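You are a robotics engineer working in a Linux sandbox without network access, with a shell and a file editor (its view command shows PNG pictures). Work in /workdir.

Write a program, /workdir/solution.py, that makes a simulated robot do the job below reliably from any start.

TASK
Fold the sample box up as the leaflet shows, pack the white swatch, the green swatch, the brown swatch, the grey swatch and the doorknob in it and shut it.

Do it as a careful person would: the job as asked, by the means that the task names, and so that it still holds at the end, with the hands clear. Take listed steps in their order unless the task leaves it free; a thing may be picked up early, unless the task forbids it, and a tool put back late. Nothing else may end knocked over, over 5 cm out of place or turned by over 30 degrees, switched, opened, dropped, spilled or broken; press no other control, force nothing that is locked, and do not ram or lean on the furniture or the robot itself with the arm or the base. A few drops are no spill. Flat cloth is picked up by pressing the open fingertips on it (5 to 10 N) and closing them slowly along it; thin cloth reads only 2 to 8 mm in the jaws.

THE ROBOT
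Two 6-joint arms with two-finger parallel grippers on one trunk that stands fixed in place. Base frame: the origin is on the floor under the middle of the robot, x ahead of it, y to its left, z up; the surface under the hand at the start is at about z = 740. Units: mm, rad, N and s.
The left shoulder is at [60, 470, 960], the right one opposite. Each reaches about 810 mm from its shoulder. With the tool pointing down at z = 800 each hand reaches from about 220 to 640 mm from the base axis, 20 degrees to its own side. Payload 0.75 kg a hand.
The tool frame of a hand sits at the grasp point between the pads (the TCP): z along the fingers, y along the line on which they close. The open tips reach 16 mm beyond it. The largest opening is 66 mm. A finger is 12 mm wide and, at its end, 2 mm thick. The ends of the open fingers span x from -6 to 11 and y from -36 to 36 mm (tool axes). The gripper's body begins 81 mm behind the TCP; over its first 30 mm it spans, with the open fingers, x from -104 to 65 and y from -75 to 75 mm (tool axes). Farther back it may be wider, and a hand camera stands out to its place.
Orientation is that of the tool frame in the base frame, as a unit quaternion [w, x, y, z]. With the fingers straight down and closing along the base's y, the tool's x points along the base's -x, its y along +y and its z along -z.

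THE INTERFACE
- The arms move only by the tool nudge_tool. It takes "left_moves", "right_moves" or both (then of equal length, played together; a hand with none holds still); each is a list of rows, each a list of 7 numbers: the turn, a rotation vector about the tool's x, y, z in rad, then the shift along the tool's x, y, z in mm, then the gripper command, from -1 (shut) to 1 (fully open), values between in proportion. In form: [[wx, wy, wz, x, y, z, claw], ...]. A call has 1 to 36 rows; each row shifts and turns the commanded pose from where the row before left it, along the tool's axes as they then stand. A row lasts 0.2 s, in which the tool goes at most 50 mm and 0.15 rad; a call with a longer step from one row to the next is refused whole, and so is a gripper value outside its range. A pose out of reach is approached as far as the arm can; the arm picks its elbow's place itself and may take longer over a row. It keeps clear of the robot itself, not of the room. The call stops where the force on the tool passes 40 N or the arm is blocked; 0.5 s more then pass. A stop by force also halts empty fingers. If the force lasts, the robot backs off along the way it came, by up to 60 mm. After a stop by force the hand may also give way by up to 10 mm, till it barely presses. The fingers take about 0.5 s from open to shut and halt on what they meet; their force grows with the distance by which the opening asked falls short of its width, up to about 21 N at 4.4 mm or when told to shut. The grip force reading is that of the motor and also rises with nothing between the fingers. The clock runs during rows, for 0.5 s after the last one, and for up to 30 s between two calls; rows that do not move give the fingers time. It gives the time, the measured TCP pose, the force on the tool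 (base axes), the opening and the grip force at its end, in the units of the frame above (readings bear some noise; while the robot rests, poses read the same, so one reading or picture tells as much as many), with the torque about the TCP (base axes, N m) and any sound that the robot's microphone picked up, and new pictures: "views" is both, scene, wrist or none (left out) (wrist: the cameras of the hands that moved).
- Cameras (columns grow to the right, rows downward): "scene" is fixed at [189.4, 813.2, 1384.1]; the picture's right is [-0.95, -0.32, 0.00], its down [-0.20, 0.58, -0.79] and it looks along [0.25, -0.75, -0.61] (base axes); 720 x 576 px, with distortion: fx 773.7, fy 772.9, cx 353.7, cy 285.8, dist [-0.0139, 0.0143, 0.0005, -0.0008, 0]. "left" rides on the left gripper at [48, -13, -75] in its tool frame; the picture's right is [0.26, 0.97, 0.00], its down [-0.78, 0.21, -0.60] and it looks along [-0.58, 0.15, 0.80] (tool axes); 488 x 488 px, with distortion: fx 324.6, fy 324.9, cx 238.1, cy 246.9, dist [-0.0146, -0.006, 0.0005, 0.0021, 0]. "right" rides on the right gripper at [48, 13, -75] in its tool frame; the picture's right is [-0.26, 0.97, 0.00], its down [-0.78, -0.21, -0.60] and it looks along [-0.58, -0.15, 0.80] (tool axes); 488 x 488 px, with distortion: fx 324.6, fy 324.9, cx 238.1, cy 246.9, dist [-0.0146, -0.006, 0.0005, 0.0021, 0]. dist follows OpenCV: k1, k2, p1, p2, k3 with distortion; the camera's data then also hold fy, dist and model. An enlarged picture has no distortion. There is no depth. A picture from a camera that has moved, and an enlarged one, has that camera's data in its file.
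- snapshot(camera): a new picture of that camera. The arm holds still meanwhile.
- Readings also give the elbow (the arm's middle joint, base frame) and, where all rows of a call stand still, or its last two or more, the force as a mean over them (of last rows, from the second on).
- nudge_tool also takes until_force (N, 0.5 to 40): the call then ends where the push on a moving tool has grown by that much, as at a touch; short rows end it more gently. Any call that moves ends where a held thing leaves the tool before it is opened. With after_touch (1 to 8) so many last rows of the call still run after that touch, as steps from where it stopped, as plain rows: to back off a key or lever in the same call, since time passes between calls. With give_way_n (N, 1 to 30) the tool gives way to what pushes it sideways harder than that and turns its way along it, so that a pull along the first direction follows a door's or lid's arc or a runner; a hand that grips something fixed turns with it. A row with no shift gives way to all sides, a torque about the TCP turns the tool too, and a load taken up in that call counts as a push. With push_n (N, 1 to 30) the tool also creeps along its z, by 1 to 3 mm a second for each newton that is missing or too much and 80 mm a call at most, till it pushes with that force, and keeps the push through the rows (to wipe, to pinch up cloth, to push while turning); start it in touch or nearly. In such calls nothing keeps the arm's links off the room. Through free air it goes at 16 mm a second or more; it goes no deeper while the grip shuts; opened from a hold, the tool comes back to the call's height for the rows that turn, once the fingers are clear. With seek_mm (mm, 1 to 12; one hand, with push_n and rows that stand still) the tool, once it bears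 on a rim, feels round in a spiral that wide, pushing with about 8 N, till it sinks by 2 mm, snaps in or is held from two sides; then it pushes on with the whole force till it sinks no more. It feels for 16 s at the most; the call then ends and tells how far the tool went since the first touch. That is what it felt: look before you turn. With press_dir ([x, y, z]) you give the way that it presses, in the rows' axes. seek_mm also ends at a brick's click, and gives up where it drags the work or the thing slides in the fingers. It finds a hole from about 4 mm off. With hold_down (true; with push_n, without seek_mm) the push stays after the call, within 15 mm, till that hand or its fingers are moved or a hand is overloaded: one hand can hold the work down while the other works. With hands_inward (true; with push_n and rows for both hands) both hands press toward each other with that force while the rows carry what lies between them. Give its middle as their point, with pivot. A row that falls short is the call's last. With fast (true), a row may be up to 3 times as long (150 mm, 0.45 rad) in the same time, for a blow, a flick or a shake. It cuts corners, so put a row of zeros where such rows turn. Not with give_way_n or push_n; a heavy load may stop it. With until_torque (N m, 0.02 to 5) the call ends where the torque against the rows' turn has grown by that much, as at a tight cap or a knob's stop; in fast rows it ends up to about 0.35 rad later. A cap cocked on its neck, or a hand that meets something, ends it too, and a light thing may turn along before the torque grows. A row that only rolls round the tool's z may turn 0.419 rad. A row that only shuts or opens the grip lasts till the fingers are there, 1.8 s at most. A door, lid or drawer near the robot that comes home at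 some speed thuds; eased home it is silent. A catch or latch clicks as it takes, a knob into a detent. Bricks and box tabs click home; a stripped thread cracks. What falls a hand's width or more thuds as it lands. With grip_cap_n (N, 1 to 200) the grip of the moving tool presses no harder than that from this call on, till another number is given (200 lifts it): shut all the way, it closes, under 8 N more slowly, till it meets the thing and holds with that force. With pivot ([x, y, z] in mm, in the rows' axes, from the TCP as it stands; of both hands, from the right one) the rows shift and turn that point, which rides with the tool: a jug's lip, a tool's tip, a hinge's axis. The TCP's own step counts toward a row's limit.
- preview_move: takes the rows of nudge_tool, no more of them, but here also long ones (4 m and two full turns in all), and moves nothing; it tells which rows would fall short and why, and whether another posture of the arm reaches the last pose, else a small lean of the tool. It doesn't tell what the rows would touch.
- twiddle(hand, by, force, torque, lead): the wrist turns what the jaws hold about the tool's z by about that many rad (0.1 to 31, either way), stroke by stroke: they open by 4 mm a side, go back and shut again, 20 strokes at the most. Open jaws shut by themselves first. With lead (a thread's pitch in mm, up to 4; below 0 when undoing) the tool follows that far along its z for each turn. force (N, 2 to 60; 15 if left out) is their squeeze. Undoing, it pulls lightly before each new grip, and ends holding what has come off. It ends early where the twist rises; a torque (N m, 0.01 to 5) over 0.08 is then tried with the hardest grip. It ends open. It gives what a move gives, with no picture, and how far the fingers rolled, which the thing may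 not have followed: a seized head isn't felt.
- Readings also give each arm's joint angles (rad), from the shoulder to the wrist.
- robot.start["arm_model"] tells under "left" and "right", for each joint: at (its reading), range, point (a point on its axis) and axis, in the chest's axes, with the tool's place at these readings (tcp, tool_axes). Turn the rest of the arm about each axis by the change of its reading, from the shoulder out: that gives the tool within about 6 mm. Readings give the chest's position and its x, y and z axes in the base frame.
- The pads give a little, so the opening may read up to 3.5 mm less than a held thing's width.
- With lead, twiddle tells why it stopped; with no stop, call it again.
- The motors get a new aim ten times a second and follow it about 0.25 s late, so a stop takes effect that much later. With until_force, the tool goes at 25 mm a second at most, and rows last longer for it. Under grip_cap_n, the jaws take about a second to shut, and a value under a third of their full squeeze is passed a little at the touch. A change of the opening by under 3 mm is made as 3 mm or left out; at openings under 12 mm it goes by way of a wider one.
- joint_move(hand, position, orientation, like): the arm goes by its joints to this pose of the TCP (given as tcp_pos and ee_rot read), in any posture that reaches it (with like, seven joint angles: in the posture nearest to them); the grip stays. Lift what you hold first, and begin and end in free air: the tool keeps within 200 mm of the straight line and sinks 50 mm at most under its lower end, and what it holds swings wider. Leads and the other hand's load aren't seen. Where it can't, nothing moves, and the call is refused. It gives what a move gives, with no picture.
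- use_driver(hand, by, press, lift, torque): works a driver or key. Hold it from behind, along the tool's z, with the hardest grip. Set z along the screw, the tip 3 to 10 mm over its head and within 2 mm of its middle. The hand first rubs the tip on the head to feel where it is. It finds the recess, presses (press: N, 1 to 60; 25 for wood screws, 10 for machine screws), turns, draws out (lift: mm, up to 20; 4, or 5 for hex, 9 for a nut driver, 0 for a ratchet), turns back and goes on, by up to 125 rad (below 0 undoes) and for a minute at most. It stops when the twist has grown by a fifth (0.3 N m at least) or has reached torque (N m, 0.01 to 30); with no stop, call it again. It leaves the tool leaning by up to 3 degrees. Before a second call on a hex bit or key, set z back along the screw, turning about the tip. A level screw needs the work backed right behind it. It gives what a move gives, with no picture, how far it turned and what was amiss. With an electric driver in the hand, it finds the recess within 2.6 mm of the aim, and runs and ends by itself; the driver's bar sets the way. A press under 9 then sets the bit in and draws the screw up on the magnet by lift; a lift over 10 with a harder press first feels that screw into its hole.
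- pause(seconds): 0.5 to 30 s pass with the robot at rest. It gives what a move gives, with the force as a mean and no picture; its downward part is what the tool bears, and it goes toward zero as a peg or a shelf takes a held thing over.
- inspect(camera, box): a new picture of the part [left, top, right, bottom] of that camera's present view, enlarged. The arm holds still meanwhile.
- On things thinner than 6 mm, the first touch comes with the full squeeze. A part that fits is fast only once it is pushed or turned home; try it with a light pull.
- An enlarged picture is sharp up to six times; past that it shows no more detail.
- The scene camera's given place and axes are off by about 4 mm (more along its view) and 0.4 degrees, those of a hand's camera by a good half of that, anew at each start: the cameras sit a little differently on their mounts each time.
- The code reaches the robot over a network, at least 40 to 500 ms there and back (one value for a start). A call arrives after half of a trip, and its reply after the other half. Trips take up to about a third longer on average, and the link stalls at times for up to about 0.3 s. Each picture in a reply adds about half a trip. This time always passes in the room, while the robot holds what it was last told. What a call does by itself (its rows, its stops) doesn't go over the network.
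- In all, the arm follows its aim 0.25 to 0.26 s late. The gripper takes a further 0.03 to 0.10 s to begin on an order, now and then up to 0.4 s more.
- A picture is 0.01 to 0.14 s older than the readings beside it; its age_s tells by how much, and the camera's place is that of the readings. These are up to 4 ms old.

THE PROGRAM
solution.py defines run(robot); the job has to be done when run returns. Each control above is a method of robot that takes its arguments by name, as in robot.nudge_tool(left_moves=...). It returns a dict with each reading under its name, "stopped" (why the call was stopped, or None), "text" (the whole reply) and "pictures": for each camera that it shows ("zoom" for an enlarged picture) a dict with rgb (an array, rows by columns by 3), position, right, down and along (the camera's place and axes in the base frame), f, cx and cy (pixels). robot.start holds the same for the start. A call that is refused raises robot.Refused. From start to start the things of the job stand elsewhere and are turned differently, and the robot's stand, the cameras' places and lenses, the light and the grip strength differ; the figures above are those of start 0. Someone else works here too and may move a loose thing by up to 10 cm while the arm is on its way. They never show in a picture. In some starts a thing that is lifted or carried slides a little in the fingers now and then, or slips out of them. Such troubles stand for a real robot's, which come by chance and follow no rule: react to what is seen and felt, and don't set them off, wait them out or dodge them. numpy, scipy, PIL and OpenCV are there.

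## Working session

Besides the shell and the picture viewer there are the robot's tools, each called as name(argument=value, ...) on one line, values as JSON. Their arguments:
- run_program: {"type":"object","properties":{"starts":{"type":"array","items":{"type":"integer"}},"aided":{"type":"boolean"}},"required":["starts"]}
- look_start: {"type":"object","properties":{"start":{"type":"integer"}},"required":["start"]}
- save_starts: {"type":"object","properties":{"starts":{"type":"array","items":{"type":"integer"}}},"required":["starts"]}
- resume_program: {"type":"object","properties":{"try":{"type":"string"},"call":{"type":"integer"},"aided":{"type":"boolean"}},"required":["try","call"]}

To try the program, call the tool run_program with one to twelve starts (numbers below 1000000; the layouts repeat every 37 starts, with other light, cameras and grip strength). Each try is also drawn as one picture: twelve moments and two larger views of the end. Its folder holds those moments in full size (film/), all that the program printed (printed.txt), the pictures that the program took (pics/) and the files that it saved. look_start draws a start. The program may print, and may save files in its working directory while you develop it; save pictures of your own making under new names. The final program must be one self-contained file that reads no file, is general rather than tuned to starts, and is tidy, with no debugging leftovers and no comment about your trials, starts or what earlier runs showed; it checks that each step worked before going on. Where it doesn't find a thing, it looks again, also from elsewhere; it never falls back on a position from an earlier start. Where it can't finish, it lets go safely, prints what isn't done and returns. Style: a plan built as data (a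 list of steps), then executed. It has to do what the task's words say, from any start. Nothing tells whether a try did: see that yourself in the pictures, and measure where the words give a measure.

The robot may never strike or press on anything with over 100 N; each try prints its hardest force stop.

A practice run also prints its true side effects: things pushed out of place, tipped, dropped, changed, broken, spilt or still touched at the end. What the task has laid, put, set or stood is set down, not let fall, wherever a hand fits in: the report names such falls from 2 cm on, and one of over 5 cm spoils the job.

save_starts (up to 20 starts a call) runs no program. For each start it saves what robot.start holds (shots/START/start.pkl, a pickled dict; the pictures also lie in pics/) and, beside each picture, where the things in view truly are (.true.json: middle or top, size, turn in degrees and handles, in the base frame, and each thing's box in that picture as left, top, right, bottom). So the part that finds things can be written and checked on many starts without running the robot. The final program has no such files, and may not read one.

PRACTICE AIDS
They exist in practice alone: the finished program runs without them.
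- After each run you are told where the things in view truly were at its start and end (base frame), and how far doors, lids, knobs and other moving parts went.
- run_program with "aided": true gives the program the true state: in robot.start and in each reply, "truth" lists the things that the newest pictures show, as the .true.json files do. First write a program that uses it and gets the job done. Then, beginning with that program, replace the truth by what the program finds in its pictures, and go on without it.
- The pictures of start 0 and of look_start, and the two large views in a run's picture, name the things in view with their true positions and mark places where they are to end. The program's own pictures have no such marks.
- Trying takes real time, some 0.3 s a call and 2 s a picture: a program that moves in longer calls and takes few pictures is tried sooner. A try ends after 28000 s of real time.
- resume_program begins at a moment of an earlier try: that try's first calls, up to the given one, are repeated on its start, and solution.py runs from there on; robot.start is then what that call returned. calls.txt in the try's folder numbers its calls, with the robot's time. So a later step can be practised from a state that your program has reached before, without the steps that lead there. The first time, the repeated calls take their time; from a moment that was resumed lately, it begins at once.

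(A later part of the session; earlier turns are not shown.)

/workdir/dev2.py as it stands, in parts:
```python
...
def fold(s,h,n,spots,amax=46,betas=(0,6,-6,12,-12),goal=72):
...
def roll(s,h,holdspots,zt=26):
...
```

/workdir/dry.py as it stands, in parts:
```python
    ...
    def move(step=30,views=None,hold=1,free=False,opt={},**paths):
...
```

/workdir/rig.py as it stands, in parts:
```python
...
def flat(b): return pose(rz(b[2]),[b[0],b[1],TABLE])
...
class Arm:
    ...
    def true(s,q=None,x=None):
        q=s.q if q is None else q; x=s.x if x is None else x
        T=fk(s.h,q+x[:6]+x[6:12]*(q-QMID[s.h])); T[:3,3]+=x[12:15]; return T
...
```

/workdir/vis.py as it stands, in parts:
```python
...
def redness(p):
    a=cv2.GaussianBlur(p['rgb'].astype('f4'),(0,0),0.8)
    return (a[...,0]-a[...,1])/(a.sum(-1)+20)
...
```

```bash
cd /workdir
mkdir -p src rec && cat > src/a_geometry.py <<'E'
"""Folds the sample box, packs the four swatches and the doorknob in it and shuts it.

The job is the list PLAN at the end of this file. Every step looks at the box before it acts and
checks its result; a step that fails lets go, finds the box again and is repeated.

Box frame: origin under the middle of the floor, u away from the robot, v towards the front wall.
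Lengths are in mm, forces in N, fold angles and leans in degrees, joint angles in rad.
"""
import itertools
from collections import namedtuple
from dataclasses import dataclass, replace

import cv2
import numpy as np
from scipy.spatial.transform import Rotation

DEG = np.pi / 180
TABLE = 740.0
DOWN = np.array([0.0, 0.0, -1.0])
HANDS = ('left', 'right')
OTHER = {'left': 'right', 'right': 'left'}


class Trouble(Exception):
    """A step did not work out."""


# ---------------------------------------------------------------------------- geometry

def rot_x(angle):
    c, s = np.cos(angle), np.sin(angle)
    return np.array([[1.0, 0, 0], [0, c, -s], [0, s, c]])


def rot_y(angle):
    c, s = np.cos(angle), np.sin(angle)
    return np.array([[c, 0, s], [0, 1.0, 0], [-s, 0, c]])


def rot_z(angle):
    c, s = np.cos(angle), np.sin(angle)
    return np.array([[c, -s, 0], [s, c, 0], [0, 0, 1.0]])


def rot(vector):
    return cv2.Rodrigues(np.asarray(vector, float))[0]


def rotvec(matrix):
    return Rotation.from_matrix(matrix).as_rotvec()


def norm(vector):
    return np.linalg.norm(vector, axis=-1)


def unit(vector):
    return np.asarray(vector, float) / norm(vector)


def wrap(angle, period=2 * np.pi):
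    return (angle + period / 2) % period - period / 2


def pose(axes=np.eye(3), at=(0, 0, 0)):
    frame = np.eye(4)
    frame[:3, :3], frame[:3, 3] = axes, at
    return frame


def inverse(frame):
    return pose(frame[:3, :3].T, -frame[:3, :3].T @ frame[:3, 3])


def place(frame, points):
    return np.asarray(points, float) @ frame[:3, :3].T + frame[:3, 3]


def from_twist(twist):
    return pose(rot(twist[:3]), twist[3:6])


def twist(start, end):
    """The turn and the shift from one frame to another, in the first one's axes."""
    step = inverse(start) @ end
    return np.r_[rotvec(step[:3, :3]), step[:3, 3]]


def between(start, end, part):
    return start @ from_twist(twist(start, end) * part)


def moved(frame, shift):
    return pose(frame[:3, :3], frame[:3, 3] + shift)


def raised(frame, height):
    return moved(frame, [0, 0, height])


def backed(frame, distance):
    return moved(frame, -distance * frame[:3, 2])


def aim(z, x):
    """Axes with this z, and with their x as near to the given one as can be."""
    z = unit(z)
    x = unit(x - z * np.dot(x, z))
    return np.column_stack([x, np.cross(z, x), z])


def on_table(spot):
    """The frame of something that lies at (x, y, yaw)."""
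    return pose(rot_z(spot[2]), [spot[0], spot[1], TABLE])

E
cat > src/b_box.py <<'E'

# ---------------------------------------------------------------------------- the box

CARD = 3.0
Panel = namedtuple('Panel', 'parent outward crease outline')


def blank_panels():
    """The blank's panels: what each hangs on, where its crease runs, and its outline when flat."""
    def both_sides(half):
        return np.vstack([half, np.array(half[::-1]) * [-1, 1]])

    tabs = [(42, 199.6), (44, 202.7), (74, 202.7), (76, 199.6)]
    panels = {
        'floor': Panel(None, None, 0, both_sides([(106.5, 91.5), (106.5, -91.5)])),
        'front': Panel('floor', (0, 1), 91.5, both_sides([(107.5, 142.7), (107.5, 91.5)])),
        'top': Panel('front', (0, 1), 142.7, both_sides([(103.8, 149.5), (103.8, 142.7)])),
        'inner': Panel('top', (0, 1), 149.5, both_sides(tabs + [(100.8, 199.6), (103.5, 149.5)])),
        'back': Panel('floor', (0, -1), 91.5, both_sides([(107.5, -91.5), (107.5, -142.6)])),
        'lid': Panel('back', (0, -1), 142.6, both_sides([(102, -142.6), (102, -315.3)])),
        'tuck': Panel('lid', (0, -1), 315.3, both_sides([(96, -315.3), (85, -358)])),
    }
    side = np.array([(106.5, 88.2), (157.5, 88.2), (157.5, -88.2), (106.5, -88.2)])
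    front_ear = np.array([(109.7, 88.2), (109.7, 149.3), (145.6, 149.3), (155.5, 129.5), (155.5, 88.2)])
    back_ear = np.array([(109.7, -88.2), (109.7, -147), (146, -147), (155.5, -127), (155.5, -88.2)])
    wing = np.array([(102, -147), (110, -149.5), (122.7, -158.3), (135.3, -176.2), (144.5, -195),
                     (144.5, -293), (102, -308)])
    for name, sign in (('near', -1), ('far', 1)):
        panels[f'{name} side'] = Panel('floor', (sign, 0), 106.5, side * [sign, 1])
        panels[f'{name} front ear'] = Panel(f'{name} side', (0, 1), 88.2, front_ear * [sign, 1])
        panels[f'{name} back ear'] = Panel(f'{name} side', (0, -1), 88.2, back_ear * [sign, 1])
        panels[f'{name} wing'] = Panel('lid', (sign, 0), 102, wing * [sign, 1])
    return panels


def hinge_frame(panel):
    """x runs along the crease, y out along the flat flap, z off its inner face."""
    y = np.array([*panel.outward, 0.0])
    axes = np.column_stack([np.cross(y, [0, 0, 1]), y, [0, 0, 1]])
    return pose(axes, y * panel.crease + [0, 0, CARD / 2])


def inside(outline, point):
    return cv2.pointPolygonTest(outline.astype('f4'), tuple(map(float, point)), True)


def face_points(outline, spacing=14):
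    """A grid of points that covers a panel."""
    axes = [np.linspace(lo + 1, hi - 1, int((hi - lo) / spacing) + 2)
            for lo, hi in zip(outline.min(0), outline.max(0))]
    return np.array([(*p, CARD / 2) for p in itertools.product(*axes) if inside(outline, p) > -2])


def edge_points(name, spacing=6):
    """Rows of (u, v, direction u, direction v, tolerance) along a panel's edges."""
    outline, rows = PANELS[name].outline, []
    for start, end in zip(outline, np.roll(outline, -1, 0)):
        length, along = norm(end - start), unit(end - start)
        count = int((length - 4) / spacing)
        for k in range(count):
            point = start + along * (2 + (k + 0.5) * (length - 4) / count)
            creased = any(inside(p.outline, point) > -0.5 for n, p in PANELS.items() if n != name)
            rows.append([*point, *along, 1.2 if creased else 0.4])
    return np.array(rows)


def hangs_on(name, flap):
    return name is not None and (name == flap or hangs_on(PANELS[name].parent, flap))


PANELS = blank_panels()
HINGES = {name: hinge_frame(panel) for name, panel in PANELS.items() if panel.parent}
FACES = {name: face_points(panel.outline) for name, panel in PANELS.items()}
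EDGES = {name: edge_points(name) for name in PANELS}
LINEAGE = np.array([[hangs_on(name, flap) for flap in HINGES] for name in PANELS])


@dataclass
class Box:
    """The box at a spot (x, y, yaw), with the angle of each fold."""
    spot: np.ndarray
    folds: dict

    @property
    def frame(self):
        return on_table(self.spot)

    def folded(self, folds):
        return Box(self.spot, {**self.folds, **folds})

    def crease(self, name):
        """The frame of a flap's crease, with y along the flap as it would lie unfolded."""
        return self.panel(PANELS[name].parent) @ HINGES[name]

    def flap(self, name):
        """The frame of a flap's crease, with y along the flap as it stands."""
        return self.crease(name) @ pose(rot_x(self.folds.get(name, 0) * DEG))

    def panel(self, name):
        """The frame that takes a panel's points on the flat blank to where they are now."""
        return self.frame if name == 'floor' else self.flap(name) @ inverse(HINGES[name])

    def points(self, skip=()):
        return np.vstack([place(self.panel(n), face) for n, face in FACES.items() if n not in skip])

E
cat > src/c_arm.py <<'E'

# ---------------------------------------------------------------------------- the arms

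SHOULDER = {'left': np.array([60.0, 470, 960]), 'right': np.array([60.0, -470, 960])}
JOINT_SIGN = {'left': np.array([-1, 1, 1, -1, 1, -1.0]), 'right': np.ones(6)}
JOINT_MIN = np.array([-3.054, -1.815, 0.035, -3.054, -1.8326, -3.054])
JOINT_MAX = np.array([3.054, 1.2217, 3.1067, 3.054, 2.199, 3.054])
JOINT_STIFFNESS = np.array([110e3, 280e3, 300e3, 80e3, 80e3, 20e3])
UPPER_ARM, FOREARM, HAND_LENGTH, ELBOW_BEND = 305.86, 300.0, 199.74, 0.196
TIP = 15.5
OPEN = 66.0


def chain(hand, q):
    """The tool's frame, and a point and the axis of each joint."""
    base = rot_z(q[0])
    shoulder = SHOULDER[hand]
    elbow = shoulder + base @ rot_y(q[1] + ELBOW_BEND)[:, 2] * UPPER_ARM
    fore = base @ rot_y(q[1] + q[2])
    wrist = elbow + fore[:, 2] * FOREARM
    rolled = fore @ rot_z(q[3])
    axes = rolled @ rot_y(q[4]) @ rot_z(q[5])
    return (pose(axes, wrist + axes[:, 2] * HAND_LENGTH),
            np.array([shoulder, shoulder, elbow, wrist, wrist, wrist]),
            np.array([base[:, 2], base[:, 1], base[:, 1], fore[:, 2], rolled[:, 1], axes[:, 2]]))


def forward(hand, q):
    return chain(hand, q)[0]


def jacobian(hand, q):
    tool, points, axes = chain(hand, q)
    return np.vstack([np.cross(axes, tool[:3, 3] - points).T, axes.T])


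def solve_joints(hand, tool):
    """The joint angles, elbow up and wrist bent down, that give a tool frame; None if out of reach."""
    wrist = tool[:3, 3] - tool[:3, 2] * HAND_LENGTH - SHOULDER[hand]
    span = norm(wrist)
    if span > UPPER_ARM + FOREARM - 0.5:
        return None
    heading, slope = np.arctan2(wrist[1], wrist[0]), np.arctan2(norm(wrist[:2]), wrist[2])
    upper = slope - np.arccos((UPPER_ARM ** 2 + span ** 2 - FOREARM ** 2) / (2 * UPPER_ARM * span))
    fore = slope + np.arccos((FOREARM ** 2 + span ** 2 - UPPER_ARM ** 2) / (2 * FOREARM * span))
    rest = (rot_z(heading) @ rot_y(fore)).T @ tool[:3, :3]
    return np.array([heading, upper - ELBOW_BEND, fore - upper + ELBOW_BEND,
                     np.arctan2(rest[1, 2], rest[0, 2]), np.arccos(np.clip(rest[2, 2], -1, 1)),
                     np.arctan2(rest[2, 1], -rest[2, 0])])


def droop(hand, q):
    """How far each joint hangs under the arm's weight, and the friction that this load adds."""
    tool, points, axes = chain(hand, q)
    upper, fore = unit(points[2] - points[1]), unit(points[3] - points[2])
    upper_x, fore_x = np.cross(axes[1], upper), np.cross(axes[4], fore)
    x, z = tool[:3, 0], tool[:3, 2]
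    levers = np.array([
        0 * z, -1.155 * upper - 0.294 * upper_x - 0.413 * fore - 0.076 * fore_x - 0.2 * z - 0.037 * x,
        -0.255 * fore + 0.216 * fore_x - 0.071 * z + 0.196 * x, -0.424 * z + 0.06 * x,
        -0.084 * z - 0.039 * x, -0.257 * x])
    friction = 1.188 * (np.cross(0.5 * upper + 0.3 * fore, axes[1])[2] - 0.6)
    return np.cross(levers, axes)[:, 2] * DEG, np.array([0, friction, 0, 0, 0, 0]) * DEG


def read_tool(reply, hand):
    w, x, y, z = reply[f'{hand}_ee_rot']
    return pose(Rotation.from_quat([x, y, z, w]).as_matrix(), reply[f'{hand}_tcp_pos'])


def read_joints(reply, hand):
    """The joint readings, refined by the more finely read tool pose."""
    q = np.delete(np.array(reply[f'{hand}_joint angles']), 2) * JOINT_SIGN[hand]
    read, model = read_tool(reply, hand), forward(hand, q)
    miss = np.r_[read[:3, 3] - model[:3, 3], rotvec(read[:3, :3] @ model[:3, :3].T)]
    weight = np.array([0.015] * 3 + [1] * 3)
    system = np.vstack([jacobian(hand, q) * weight[:, None], np.eye(6)])
    return q + np.linalg.lstsq(system, np.r_[miss * weight, np.zeros(6)], rcond=None)[0]


def camera_frame(picture):
    return pose(np.column_stack([picture[k] for k in ('right', 'down', 'along')]), picture['position'])


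@dataclass
class Way:
    """A waypoint: the tool's true frame, the opening, and the force that the hand leans with.

    A frame or an opening of None stays as it is. It takes steps of at most `step`, `rows` at least.
    """
    tool: np.ndarray = None
    width: float = None
    force: np.ndarray = (0, 0, 0)
    step: float = None
    rows: int = 1


class Arm:
    """One soft arm: turns true tool frames into rows, allowing for its errors, droop and friction.

    `error` holds the joints' offsets and gains, the shift of the base, and the turn and shift of
    the camera on its mount. Pictures refine it; `learn` refines the friction from the readings.
    """
    SPREAD = np.r_[np.array([2, 1.2, 1.2, 4, 2, 4]) * DEG, [0.004] * 6, [1.0] * 3,
                   [0.2 * DEG] * 3, [1.3, 1.3, 2.0]]
    BIAS_SPREAD = np.array([0.09, 0.09, 0.14, 0.18, 0.16, 0.2]) * DEG
    PIVOT = np.array([380, 0, 850.0])

    def __init__(self, hand, reply, error):
        self.hand, self.error = hand, error
        self.middle = np.array([0.9 * JOINT_SIGN[hand][0], 0.4, 1.6, 0, 1.1, 0])
        self.mount = inverse(read_tool(reply, hand)) @ camera_frame(reply['pictures'][hand])
        self.q = read_joints(reply, hand)
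        self.target, self.leaning, self.sent = self.q.copy(), self.q.copy(), self.q.copy()
        self.command = forward(hand, self.q + droop(hand, self.q)[0])
        self.width, self.force = OPEN, np.zeros(3)
        self.play = np.array([0.29, 0.79, 0.46, 0.14, 0.11, 0.31]) * DEG
        self.lead, self.bias = np.zeros(6), np.zeros(6)
        play_spread = np.array([0.05, 0.08, 0.06, 0.04, 0.03, 0.06]) * DEG
        self.doubt = np.diag(np.r_[[3.0] * 3, [0.4 * DEG] * 3, play_spread, self.BIAS_SPREAD] ** 2)

    def tool(self, q=None, error=None):
        """The true tool frame at these joint readings."""
        q, error = self.q if q is None else q, self.error if error is None else error
        return moved(forward(self.hand, q + error[:6] + error[6:12] * (q - self.middle)), error[12:15])

    def camera(self, q, error):
        return self.tool(q, error) @ self.mount @ from_twist(error[15:])

    def goal(self):
        return self.tool(self.target)

    def joints(self, tool):
        """The joint readings at which the tool truly has this frame; None if there are none."""
        q = solve_joints(self.hand, moved(tool, -self.error[12:15]))
        if q is None:
            return None
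        q = (q - self.error[:6] + self.error[6:12] * self.middle) / (1 + self.error[6:12])
        return q if (q > JOINT_MIN + 0.01).all() and (q < JOINT_MAX - 0.01).all() else None

    def schedule(self, ways, step):
        """One (joints, opening, force) for each row on the way through the waypoints."""
        plan, last, q = [], Way(self.goal(), self.width, self.force), self.target
        for way in ways:
            way = replace(way, tool=last.tool if way.tool is None else way.tool,
                          width=last.width if way.width is None else way.width,
                          force=np.array(way.force, float))
            span, size = twist(last.tool, way.tool), way.step or step
            count = max(way.rows, norm(span[3:]) / size, norm(span[:3]) / min(0.115, size / 100))
            for part in np.linspace(0, 1, int(np.ceil(count)) + 1)[1:]:
                before, q = q, self.joints(last.tool @ from_twist(span * part))
                if q is None or np.abs(q - before).max() > 1.2:
                    raise Trouble(f'the {self.hand} arm cannot follow its path')
                plan.append((q, last.width + (way.width - last.width) * part,
                             last.force + (way.force - last.force) * part))
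            last = way
        return plan

    def rows_to(self, q, width, force):
        """Rows that aim past the joints' droop and friction, and lean on the tips with the force."""
        self.target, self.width, self.force = q, width, force
        wrench = np.r_[force, np.cross(forward(self.hand, q)[:3, 2] * TIP, force)]
        q = q + jacobian(self.hand, q).T @ wrench / JOINT_STIFFNESS
        self.lead = np.clip(self.lead + (q - self.leaning) / (0.04 * DEG), -1, 1)
        self.leaning = q
        sag, friction = droop(self.hand, q)
        share = np.interp(norm(force), [5, 18], [1, 0.5])
        self.sent = q + sag + (self.play + friction) * self.lead * share + self.bias
        start, self.command = self.command, forward(self.hand, self.sent)
        span = twist(start, self.command)
        count = int(max(norm(span[:3]) / 0.145, norm(span[3:]) / 48)) + 1
        stages = [start @ from_twist(span * part) for part in np.linspace(0, 1, count + 1)]
        claw = float(np.clip(2 * width / OPEN - 1, -1, 1))
        return [[*map(float, twist(a, b)), claw] for a, b in zip(stages, stages[1:])]

    def set_off(self):
        """Joints that rest short of their aim have to be led that way."""
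        short = self.leaning - self.q
        self.lead = np.clip(self.lead + short * (np.abs(short) > 0.1 * DEG) / (0.04 * DEG), -1, 1)

    def stopped(self, commanded):
        """A stop has put the commanded pose where the arm was."""
        self.command, self.leaning, self.lead = forward(self.hand, commanded), self.q.copy(), np.zeros(6)
        self.doubt[:6, :6] += np.diag([4.0] * 3 + [0.6 * DEG] * 3) ** 2

    def learn(self, before, free):
        """Kalman step on the command's offset, the joints' play and a local bias, after a move."""
        keep = np.exp(-norm(self.q - before) / 0.7)
        fade = np.r_[np.ones(12), [keep] * 6]
        drift = np.r_[np.array([0.3] * 3 + [0.04 * DEG] * 3) ** 2 * (1 - keep), np.zeros(6),
                      self.BIAS_SPREAD ** 2 * (1 - keep ** 2)]
        self.bias = self.bias * keep
        self.doubt = self.doubt * np.outer(fade, fade) + np.diag(drift)
        slid = (np.abs(self.lead) > 0.99) & ((self.q - before) * self.lead > 0.25 * DEG)
        if not free or not slid.any():
            return
        sag, friction = droop(self.hand, self.q)
        offset, weight = np.eye(6), np.array([1, 1, 1, 200, 200, 200])[:, None]
        offset[:3, 3:] = np.cross(np.eye(3), self.command[:3, 3] - self.PIVOT).T
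        by_offset = -np.linalg.pinv(jacobian(self.hand, self.q) * weight, 1e-2) @ (offset * weight)
        model = np.c_[by_offset, np.diag(self.lead), np.eye(6)][slid]
        miss = (self.sent - self.q - sag - (self.play + friction) * self.lead - self.bias)[slid]
        noise = np.eye(slid.sum()) * (0.08 * DEG) ** 2
        gain = self.doubt @ model.T @ np.linalg.inv(model @ self.doubt @ model.T + noise)
        change = gain @ miss
        self.doubt = self.doubt - gain @ model @ self.doubt
        turn = rot(change[3:6])
        self.command = pose(turn, self.PIVOT + change[:3] - turn @ self.PIVOT) @ self.command
        self.play, self.bias = self.play + change[6:12], self.bias + change[12:]

E
cat > src/d_sight.py <<'E'

# ---------------------------------------------------------------------------- seeing the box

class Shot:
    """A picture without its distortion, with the joint readings of the arm that took it."""

    def __init__(self, name, picture, q=None):
        self.name, self.q, self.given = name, q, camera_frame(picture)
        self.focal = np.array([picture['f'], picture.get('fy', picture['f'])])
        self.centre = np.array([picture['cx'], picture['cy']])
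        lens = np.vstack([np.c_[np.diag(self.focal), self.centre], [0, 0, 1]])
        rgb = np.asarray(picture['rgb'])
        maps = cv2.initUndistortRectifyMap(lens, np.array(picture.get('dist', [0.0] * 5), float), None,
                                           lens, rgb.shape[1::-1], cv2.CV_32FC1)
        self.rgb = cv2.remap(rgb.astype('f4'), *maps, cv2.INTER_LINEAR, borderMode=cv2.BORDER_REPLICATE)
        soft = cv2.GaussianBlur(self.rgb, (0, 0), 0.8)
        self.redness = (soft[..., 0] - soft[..., 1]) / (soft.sum(-1) + 20)

    def pixels(self, seen):
        """Where points, given in the camera's frame, lie in the picture."""
        return seen[..., :2] / np.maximum(seen[..., 2:], 1) * self.focal + self.centre


def sample(image, pixels, outside=np.nan):
    rows = pixels.reshape(len(pixels), -1, 2).astype('f4')
    values = cv2.remap(image, rows, None, cv2.INTER_LINEAR, borderValue=[outside] * 3)
    return values.reshape(pixels.shape[:-1] + image.shape[2:])


def clip_near(polygon, depth=15):
    """The part of a polygon that lies in front of the camera."""
    kept = []
    for a, b in zip(polygon, np.roll(polygon, -1, 0)):
        if a[2] >= depth:
            kept.append(a)
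        if (a[2] - depth) * (b[2] - depth) < 0:
            kept.append(a + (b - a) * (depth - a[2]) / (b[2] - a[2]))
    return np.array(kept)


def outline_of(box, shot, camera):
    """The box's mask in a picture, and points on its outline with their outward normals there."""
    mask, parts = np.zeros(shot.redness.shape, 'u1'), []
    for index, (name, panel) in enumerate(PANELS.items()):
        frame = inverse(camera) @ box.panel(name)
        for height in (0, CARD):
            face = place(frame, np.c_[panel.outline, np.full(len(panel.outline), height)])
            face = face if face[:, 2].min() > 15 else clip_near(face)
            if len(face):
                cv2.fillPoly(mask, [np.round(shot.pixels(face) * 8).astype('i4')], 1, shift=3)
        edges = EDGES[name]
        parts.append(np.c_[edges[:, :2] @ frame[:3, :2].T + frame[:3, 3], edges[:, 2:4] @ frame[:3, :2].T,
                           np.tile([*frame[:3, 2] * CARD, index], (len(edges), 1)), edges[:, 4]])
    rows = np.vstack(parts)
    rows = rows[rows[:, 2] > 30]
    along = shot.pixels(rows[:, :3] + rows[:, 3:6]) - shot.pixels(rows[:, :3])
    normal = along[:, ::-1] * [-1, 1] / (norm(along)[:, None] + 1e-9)
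    rows, normal = np.vstack([rows, rows]), np.vstack([normal, -normal])
    inner, outer = rows[:, :3], rows[:, :3] + rows[:, 6:9]
    farther = ((shot.pixels(outer) - shot.pixels(inner)) * normal).sum(1) > 0
    points = np.where(farther[:, None], outer, inner)
    beyond = shot.pixels(points)[:, None] + normal[:, None] * np.array([2, 4, 6.5])[:, None]
    bare = (sample(mask.astype('f4'), beyond) < 0.3).all(1)
    bare &= np.tile(norm(along) * inner[:len(along), 2] > 0.15 * shot.focal[0], 2)
    return mask > 0, points[bare], normal[bare], rows[bare, 9].astype(int), rows[bare, 10]


def find_edges(cardness, pixels, normal, reach):
    """How far along each normal the card gives way to the table; NaN where it does not."""
    steps = np.arange(-np.ceil(reach.max()) - 6, np.ceil(reach.max()) + 6.01, 0.5)
    values = sample(cardness, pixels[:, None] + normal[:, None] * steps[:, None])

    def at(offset):
        return values[:, 12 + offset:len(steps) - 12 + offset]

    steps = steps[12:-12]
    drop = np.nan_to_num(at(-2) - at(2))
    fits = (at(-5) + at(-8) + at(-11) > 1.1) & (at(5) + at(8) + at(11) < -1.1)
    score = drop * (fits & (np.abs(steps) <= reach[:, None]))
    best = np.argmax(score * (1 - 0.4 * np.abs(steps) / reach[:, None]), 1)
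    near = np.clip(best[:, None] + np.arange(-3, 4), 0, len(steps) - 1)
    weight = np.take_along_axis(drop, near, 1)
    weight = np.maximum(weight - 0.5 * weight.max(1, keepdims=True), 0) + 1e-9
    found = score[np.arange(len(best)), best] > 0.35
    return np.where(found, (steps[near] * weight).sum(1) / weight.sum(1), np.nan)


def edge_slopes(box, shot, camera, points, normal, owners):
    """How each outline point moves along its normal with the camera, the box's spot and each fold."""
    lens = normal * shot.focal / points[:, 2:]
    slope = np.c_[lens, -(lens * points[:, :2]).sum(1) / points[:, 2]]
    pull, where = slope @ camera[:3, :3].T, place(camera, points)
    creases = np.array([box.crease(name) for name in HINGES])
    swing = np.cross(where[:, None] - creases[:, :3, 3], pull[:, None])
    return np.c_[np.cross(slope, points), -slope, pull[:, :2],
                 np.cross(where - box.frame[:3, 3], pull)[:, 2],
                 (swing * creases[:, :3, 0]).sum(2) * LINEAGE[owners] * DEG]


Fit = namedtuple('Fit', 'change doubt cover matched agreement mask')


class Belief:
    """A Gaussian estimate of the arms' and the scene camera's errors, the box's spot and its folds.

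    Each picture refines all of them together, from the outline of the card against the table.
    """
    SLOT = {'left': slice(0, 21), 'right': slice(21, 42), 'scene': slice(42, 48)}
    SPOT = slice(48, 51)
    FOLD = {name: 51 + k for k, name in enumerate(HINGES)}
    SPREAD = np.r_[Arm.SPREAD, Arm.SPREAD, [0.4 * DEG] * 3, 4, 4, 7, 60, 60, 20 * DEG, [0.2] * len(HINGES)]
    SHAKE = np.r_[[0.07 * DEG] * 3, [0.35] * 3, np.zeros(3 + len(HINGES))]

    def __init__(self, reply):
        self.mean = np.zeros(len(self.SPREAD))
        self.mean[self.SPOT] = 420, 50, 0
        self.doubt = np.diag(self.SPREAD ** 2)
        self.arms = {hand: Arm(hand, reply, self.mean[self.SLOT[hand]]) for hand in HANDS}
        self.grey = dict.fromkeys(self.SLOT, 0.0)

    def box(self, change=None):
        state = self.mean[self.SPOT.start:] + (0 if change is None else change)
        return Box(state[:3], dict(zip(HINGES, state[3:])))

    def camera(self, shot, change=0):
        error = self.mean[self.SLOT[shot.name]] + change
        if shot.name == 'scene':
            return shot.given @ from_twist(error)
        return self.arms[shot.name].camera(shot.q, error)

    def cardness(self, shot):
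        """1 for card, -1 for table and 0 for what is grey."""
        return (shot.redness - self.grey[shot.name]) / 0.037

    def expect(self, name, angle, spread):
        index = self.FOLD[name]
        self.mean[index], self.doubt[index], self.doubt[:, index] = angle, 0, 0
        self.doubt[index, index] = spread ** 2

    def loosen(self, shift, turn):
        """The box may have slid this much, and the raised flaps have moved a little."""
        bent = np.abs(self.mean[self.SPOT.stop:]) > 3
        self.doubt += np.diag(np.r_[np.zeros(self.SPOT.start), shift, shift, turn * DEG, bent * 1.2] ** 2)

    def search(self, shot, shift, turn):
        """The change of the box's spot, within these bounds, with which it covers the most card."""
        box, to_camera = self.box(), inverse(self.camera(shot))
        points = place(inverse(box.frame), box.points())[::2]
        votes = cv2.GaussianBlur(np.clip(self.cardness(shot), -1, 1), (0, 0), 2)
        best = np.zeros(3)
        for step, turn_step in ((14, 5 * DEG), (4, 1.5 * DEG)):
            line = np.arange(-np.ceil(shift / step), np.ceil(shift / step) + 1) * step
            shifts = best[:2] + np.array(list(itertools.product(line, line)))
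            count, trials = np.ceil(turn * DEG / turn_step), []
            for yaw in best[2] + np.arange(-count, count + 1) * turn_step:
                seen = place(to_camera @ on_table(box.spot + [0, 0, yaw]), points)
                seen = seen + (shifts @ to_camera[:3, :2].T)[:, None]
                depth = np.maximum(seen[..., 2], 60)
                score = (sample(votes, shot.pixels(seen), 0) / depth ** 2).sum(1)
                trials.append((score.max(), *shifts[score.argmax()], yaw))
            best, shift, turn = np.array(max(trials)[1:]), step, turn_step / DEG
        return best

    def sensitivity(self, shot):
        """How the state moves what a picture depends on: its camera, the box's spot and the folds."""
        slot, camera = self.SLOT[shot.name], self.camera(shot)
        matrix = np.eye(len(self.mean))[self.SPOT.start - 6:]
        matrix[:6] = 0
        matrix[:6, slot] = np.transpose([twist(camera, self.camera(shot, 1e-5 * nudge)) / 1e-5
                                         for nudge in np.eye(slot.stop - slot.start)])
        return matrix

    def fit(self, shot, prior, change):
        """Gauss-Newton fit of the box's outline to a picture, from a first guess of the change."""
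        cardness, inverse_prior, doubt = self.cardness(shot), np.linalg.inv(prior), prior
        for widest in (40, 30, 22, 15, 10, 7, 5, 4, 3):
            camera, box = self.camera(shot) @ from_twist(change), self.box(change[6:])
            mask, points, normal, owners, tolerance = outline_of(box, shot, camera)
            if len(points) < 8:
                return Fit(change, prior, -np.inf, 0, 0, mask)
            slopes = edge_slopes(box, shot, camera, points, normal, owners)
            noise = np.hypot(0.7, tolerance * shot.focal[0] / points[:, 2])
            reach = np.clip(3 * np.sqrt(((slopes @ prior) * slopes).sum(1)), 3, widest) + noise
            miss = find_edges(cardness, shot.pixels(points), normal, reach)
            found, miss, step = np.isfinite(miss), np.nan_to_num(miss), np.zeros(len(change))
            for _ in range(4):
                scale = np.maximum(reach / 4, noise)
                weight = found / (1 + ((miss - slopes @ step) / scale) ** 2) / (1.5 * scale) ** 2
                doubt = np.linalg.inv(slopes.T @ (slopes * weight[:, None]) + inverse_prior)
                step = doubt @ (slopes.T @ (weight * miss) - inverse_prior @ change)
            change = change + step
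        matched = found & (np.abs(miss - slopes @ step) < 2 * noise)
        across = shot.pixels(points)[:, None] + normal[:, None] * (noise[:, None, None] + 3) * [[-1], [1]]
        sides = sample(cardness, across)
        wrong = ~matched & ((sides < -0.5).all(1) | (sides > 0.5).all(1))
        cover = np.clip(cardness[mask], -1, 1).sum() - 60 * change @ inverse_prior @ change
        return Fit(change, doubt, cover, matched.sum(), matched.sum() / (matched.sum() + wrong.sum() + 1), mask)

    def see(self, shot, guesses=(), search=None):
        """Takes in a picture if the box's outline fits it, and tells whether it did.

        `guesses` are other sets of fold angles to start from; `search` is a (shift, turn) within
        which the box is looked for first.
        """
        matrix = self.sensitivity(shot)
        prior = matrix @ self.doubt @ matrix.T + np.diag(self.SHAKE ** 2)
        spot, folds = self.search(shot, *search) if search else np.zeros(3), self.box().folds
        starts = [np.r_[np.zeros(6), spot, [guess.get(name, now) - now for name, now in folds.items()]]
                  for guess in ({}, *guesses)]
        fit = max((self.fit(shot, prior, start) for start in starts), key=lambda fit: fit.cover)
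        if fit.matched < 18 or fit.agreement < 0.8:
            return False
        gain = self.doubt @ matrix.T @ np.linalg.inv(prior)
        self.mean += gain @ fit.change
        self.doubt -= gain @ (prior - fit.doubt) @ gain.T
        self.doubt = (self.doubt + self.doubt.T) / 2
        self.learn_colours(shot, fit.mask)
        return True

    def learn_colours(self, shot, mask):
        cardness = self.cardness(shot)
        around = cv2.dilate(mask.astype('u1'), np.ones((41, 41))) > mask
        card, table = shot.redness[mask & (cardness > 0.3)], shot.redness[around & (cardness < -0.3)]
        if min(len(card), len(table)) > 3000:
            middle = (np.median(card) + np.median(table)) / 2
            self.grey[shot.name] += 0.5 * (middle - self.grey[shot.name])

E
cat > build.py <<'E'
import glob
open('/workdir/sol.py','w').write(''.join(open(f).read() for f in sorted(glob.glob('/workdir/src/*.py'))).rstrip()+'\n')
E
python3 build.py; cat > t6.py <<'E'
from sol import *
import json,pickle,glob,time
np.set_printoptions(precision=1,suppress=True,linewidth=200)
for s in range(40):
    st=pickle.load(open(f'shots/{s}/start.pkl','rb')); tr={}
    for f in glob.glob(f'shots/{s}/pics/*.true.json'):
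        j=json.load(open(f)); j=j if isinstance(j,list) else j.get('things',j)
        for t in j: tr[t['name']]=t
    b=tr['sample box']; true=np.array([*b['centre'][:2],b['yaw']%360-180])
    B=Belief(st); o=[]; t0=time.time(); f0=B.fit
    def fit(*a):
        f=f0(*a); o.append('n%d a%.2f'%(f.matched,f.agreement)); return f
    B.fit=fit
    ok=B.see(Shot('scene',st['pictures']['scene']),search=(160,50)); o.append(str(B.box().spot*[1,1,1/DEG]-true))
    for h in HANDS: ok=B.see(Shot(h,st['pictures'][h],B.arms[h].q),search=(50,12)); o.append(str(ok)[0])
    print(s,' '.join(o),B.box().spot*[1,1,1/DEG]-true,'%.1fs'%(time.time()-t0))
E
python3 t6.py
```

```text
Traceback (most recent call last):
  File "/workdir/t6.py", line 14, in <module>
    ok=B.see(Shot('scene',st['pictures']['scene']),search=(160,50)); o.append(str(B.box().spot*[1,1,1/DEG]-true))
  File "/workdir/sol.py", line 640, in see
    fit = max((self.fit(shot, prior, start) for start in starts), key=lambda fit: fit.cover)
  File "/workdir/sol.py", line 640, in <genexpr>
    fit = max((self.fit(shot, prior, start) for start in starts), key=lambda fit: fit.cover)
               ~~~~~~~~^^^^^^^^^^^^^^^^^^^^
  File "/workdir/t6.py", line 12, in fit
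    f=f0(*a); o.append('n%d a%.2f'%(f.matched,f.agreement)); return f
  File "/workdir/sol.py", line 614, in fit
    miss = find_edges(cardness, shot.pixels(points), normal, reach)
  File "/workdir/sol.py", line 509, in find_edges
    score = drop * (fits & (np.abs(steps) <= reach[:, None]))
                    ~~~~~^~~~~~~~~~~~~~~~~~~~~~~~~~~~~~~~~~~
ValueError: operands could not be broadcast together with shapes (234,141) (234,165) 
```

```bash
cd /workdir && ls && wc -l src/*.py *.py
```

```text
__pycache__
boxm.py
build.py
cal1.pkl
cal1.py
cal2.pkl
cal2.py
cal3.py
cal4.py
cal5.py
dev.py
dev2.py
dev3.py
dev4.py
dev5.py
dry.py
fr.py
fr2.py
fr3.py
fr4.py
fr5.py
fv.py
geo.py
kin.py
lay.py
lay2.py
mont.py
pics
plat.py
rec
rect.py
rig.py
rig0.py
runs
shots
sol.py
solution.py
src
start0
t1.py
t2.py
t3.py
t4.py
t5.py
t6.py
top.py
vis.py
   115 src/a_geometry.py
   105 src/b_box.py
   210 src/c_arm.py
   227 src/d_sight.py
    51 boxm.py
     2 build.py
    19 cal1.py
    21 cal2.py
    21 cal3.py
    12 cal4.py
    17 cal5.py
   153 dev.py
   161 dev2.py
   140 dev3.py
    68 dev4.py
   187 dev5.py
    19 dry.py
    20 fr.py
    18 fr2.py
     8 fr3.py
    23 fr4.py
    39 fr5.py
    17 fv.py
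    19 geo.py
    51 kin.py
     8 lay.py
    26 lay2.py
    14 mont.py
     8 plat.py
     9 rect.py
   152 rig.py
    18 rig0.py
   656 sol.py
     7 solution.py
    10 t1.py
     3 t2.py
    30 t3.py
    15 t4.py
     4 t5.py
    16 t6.py
    15 top.py
    43 vis.py
  2757 total
```

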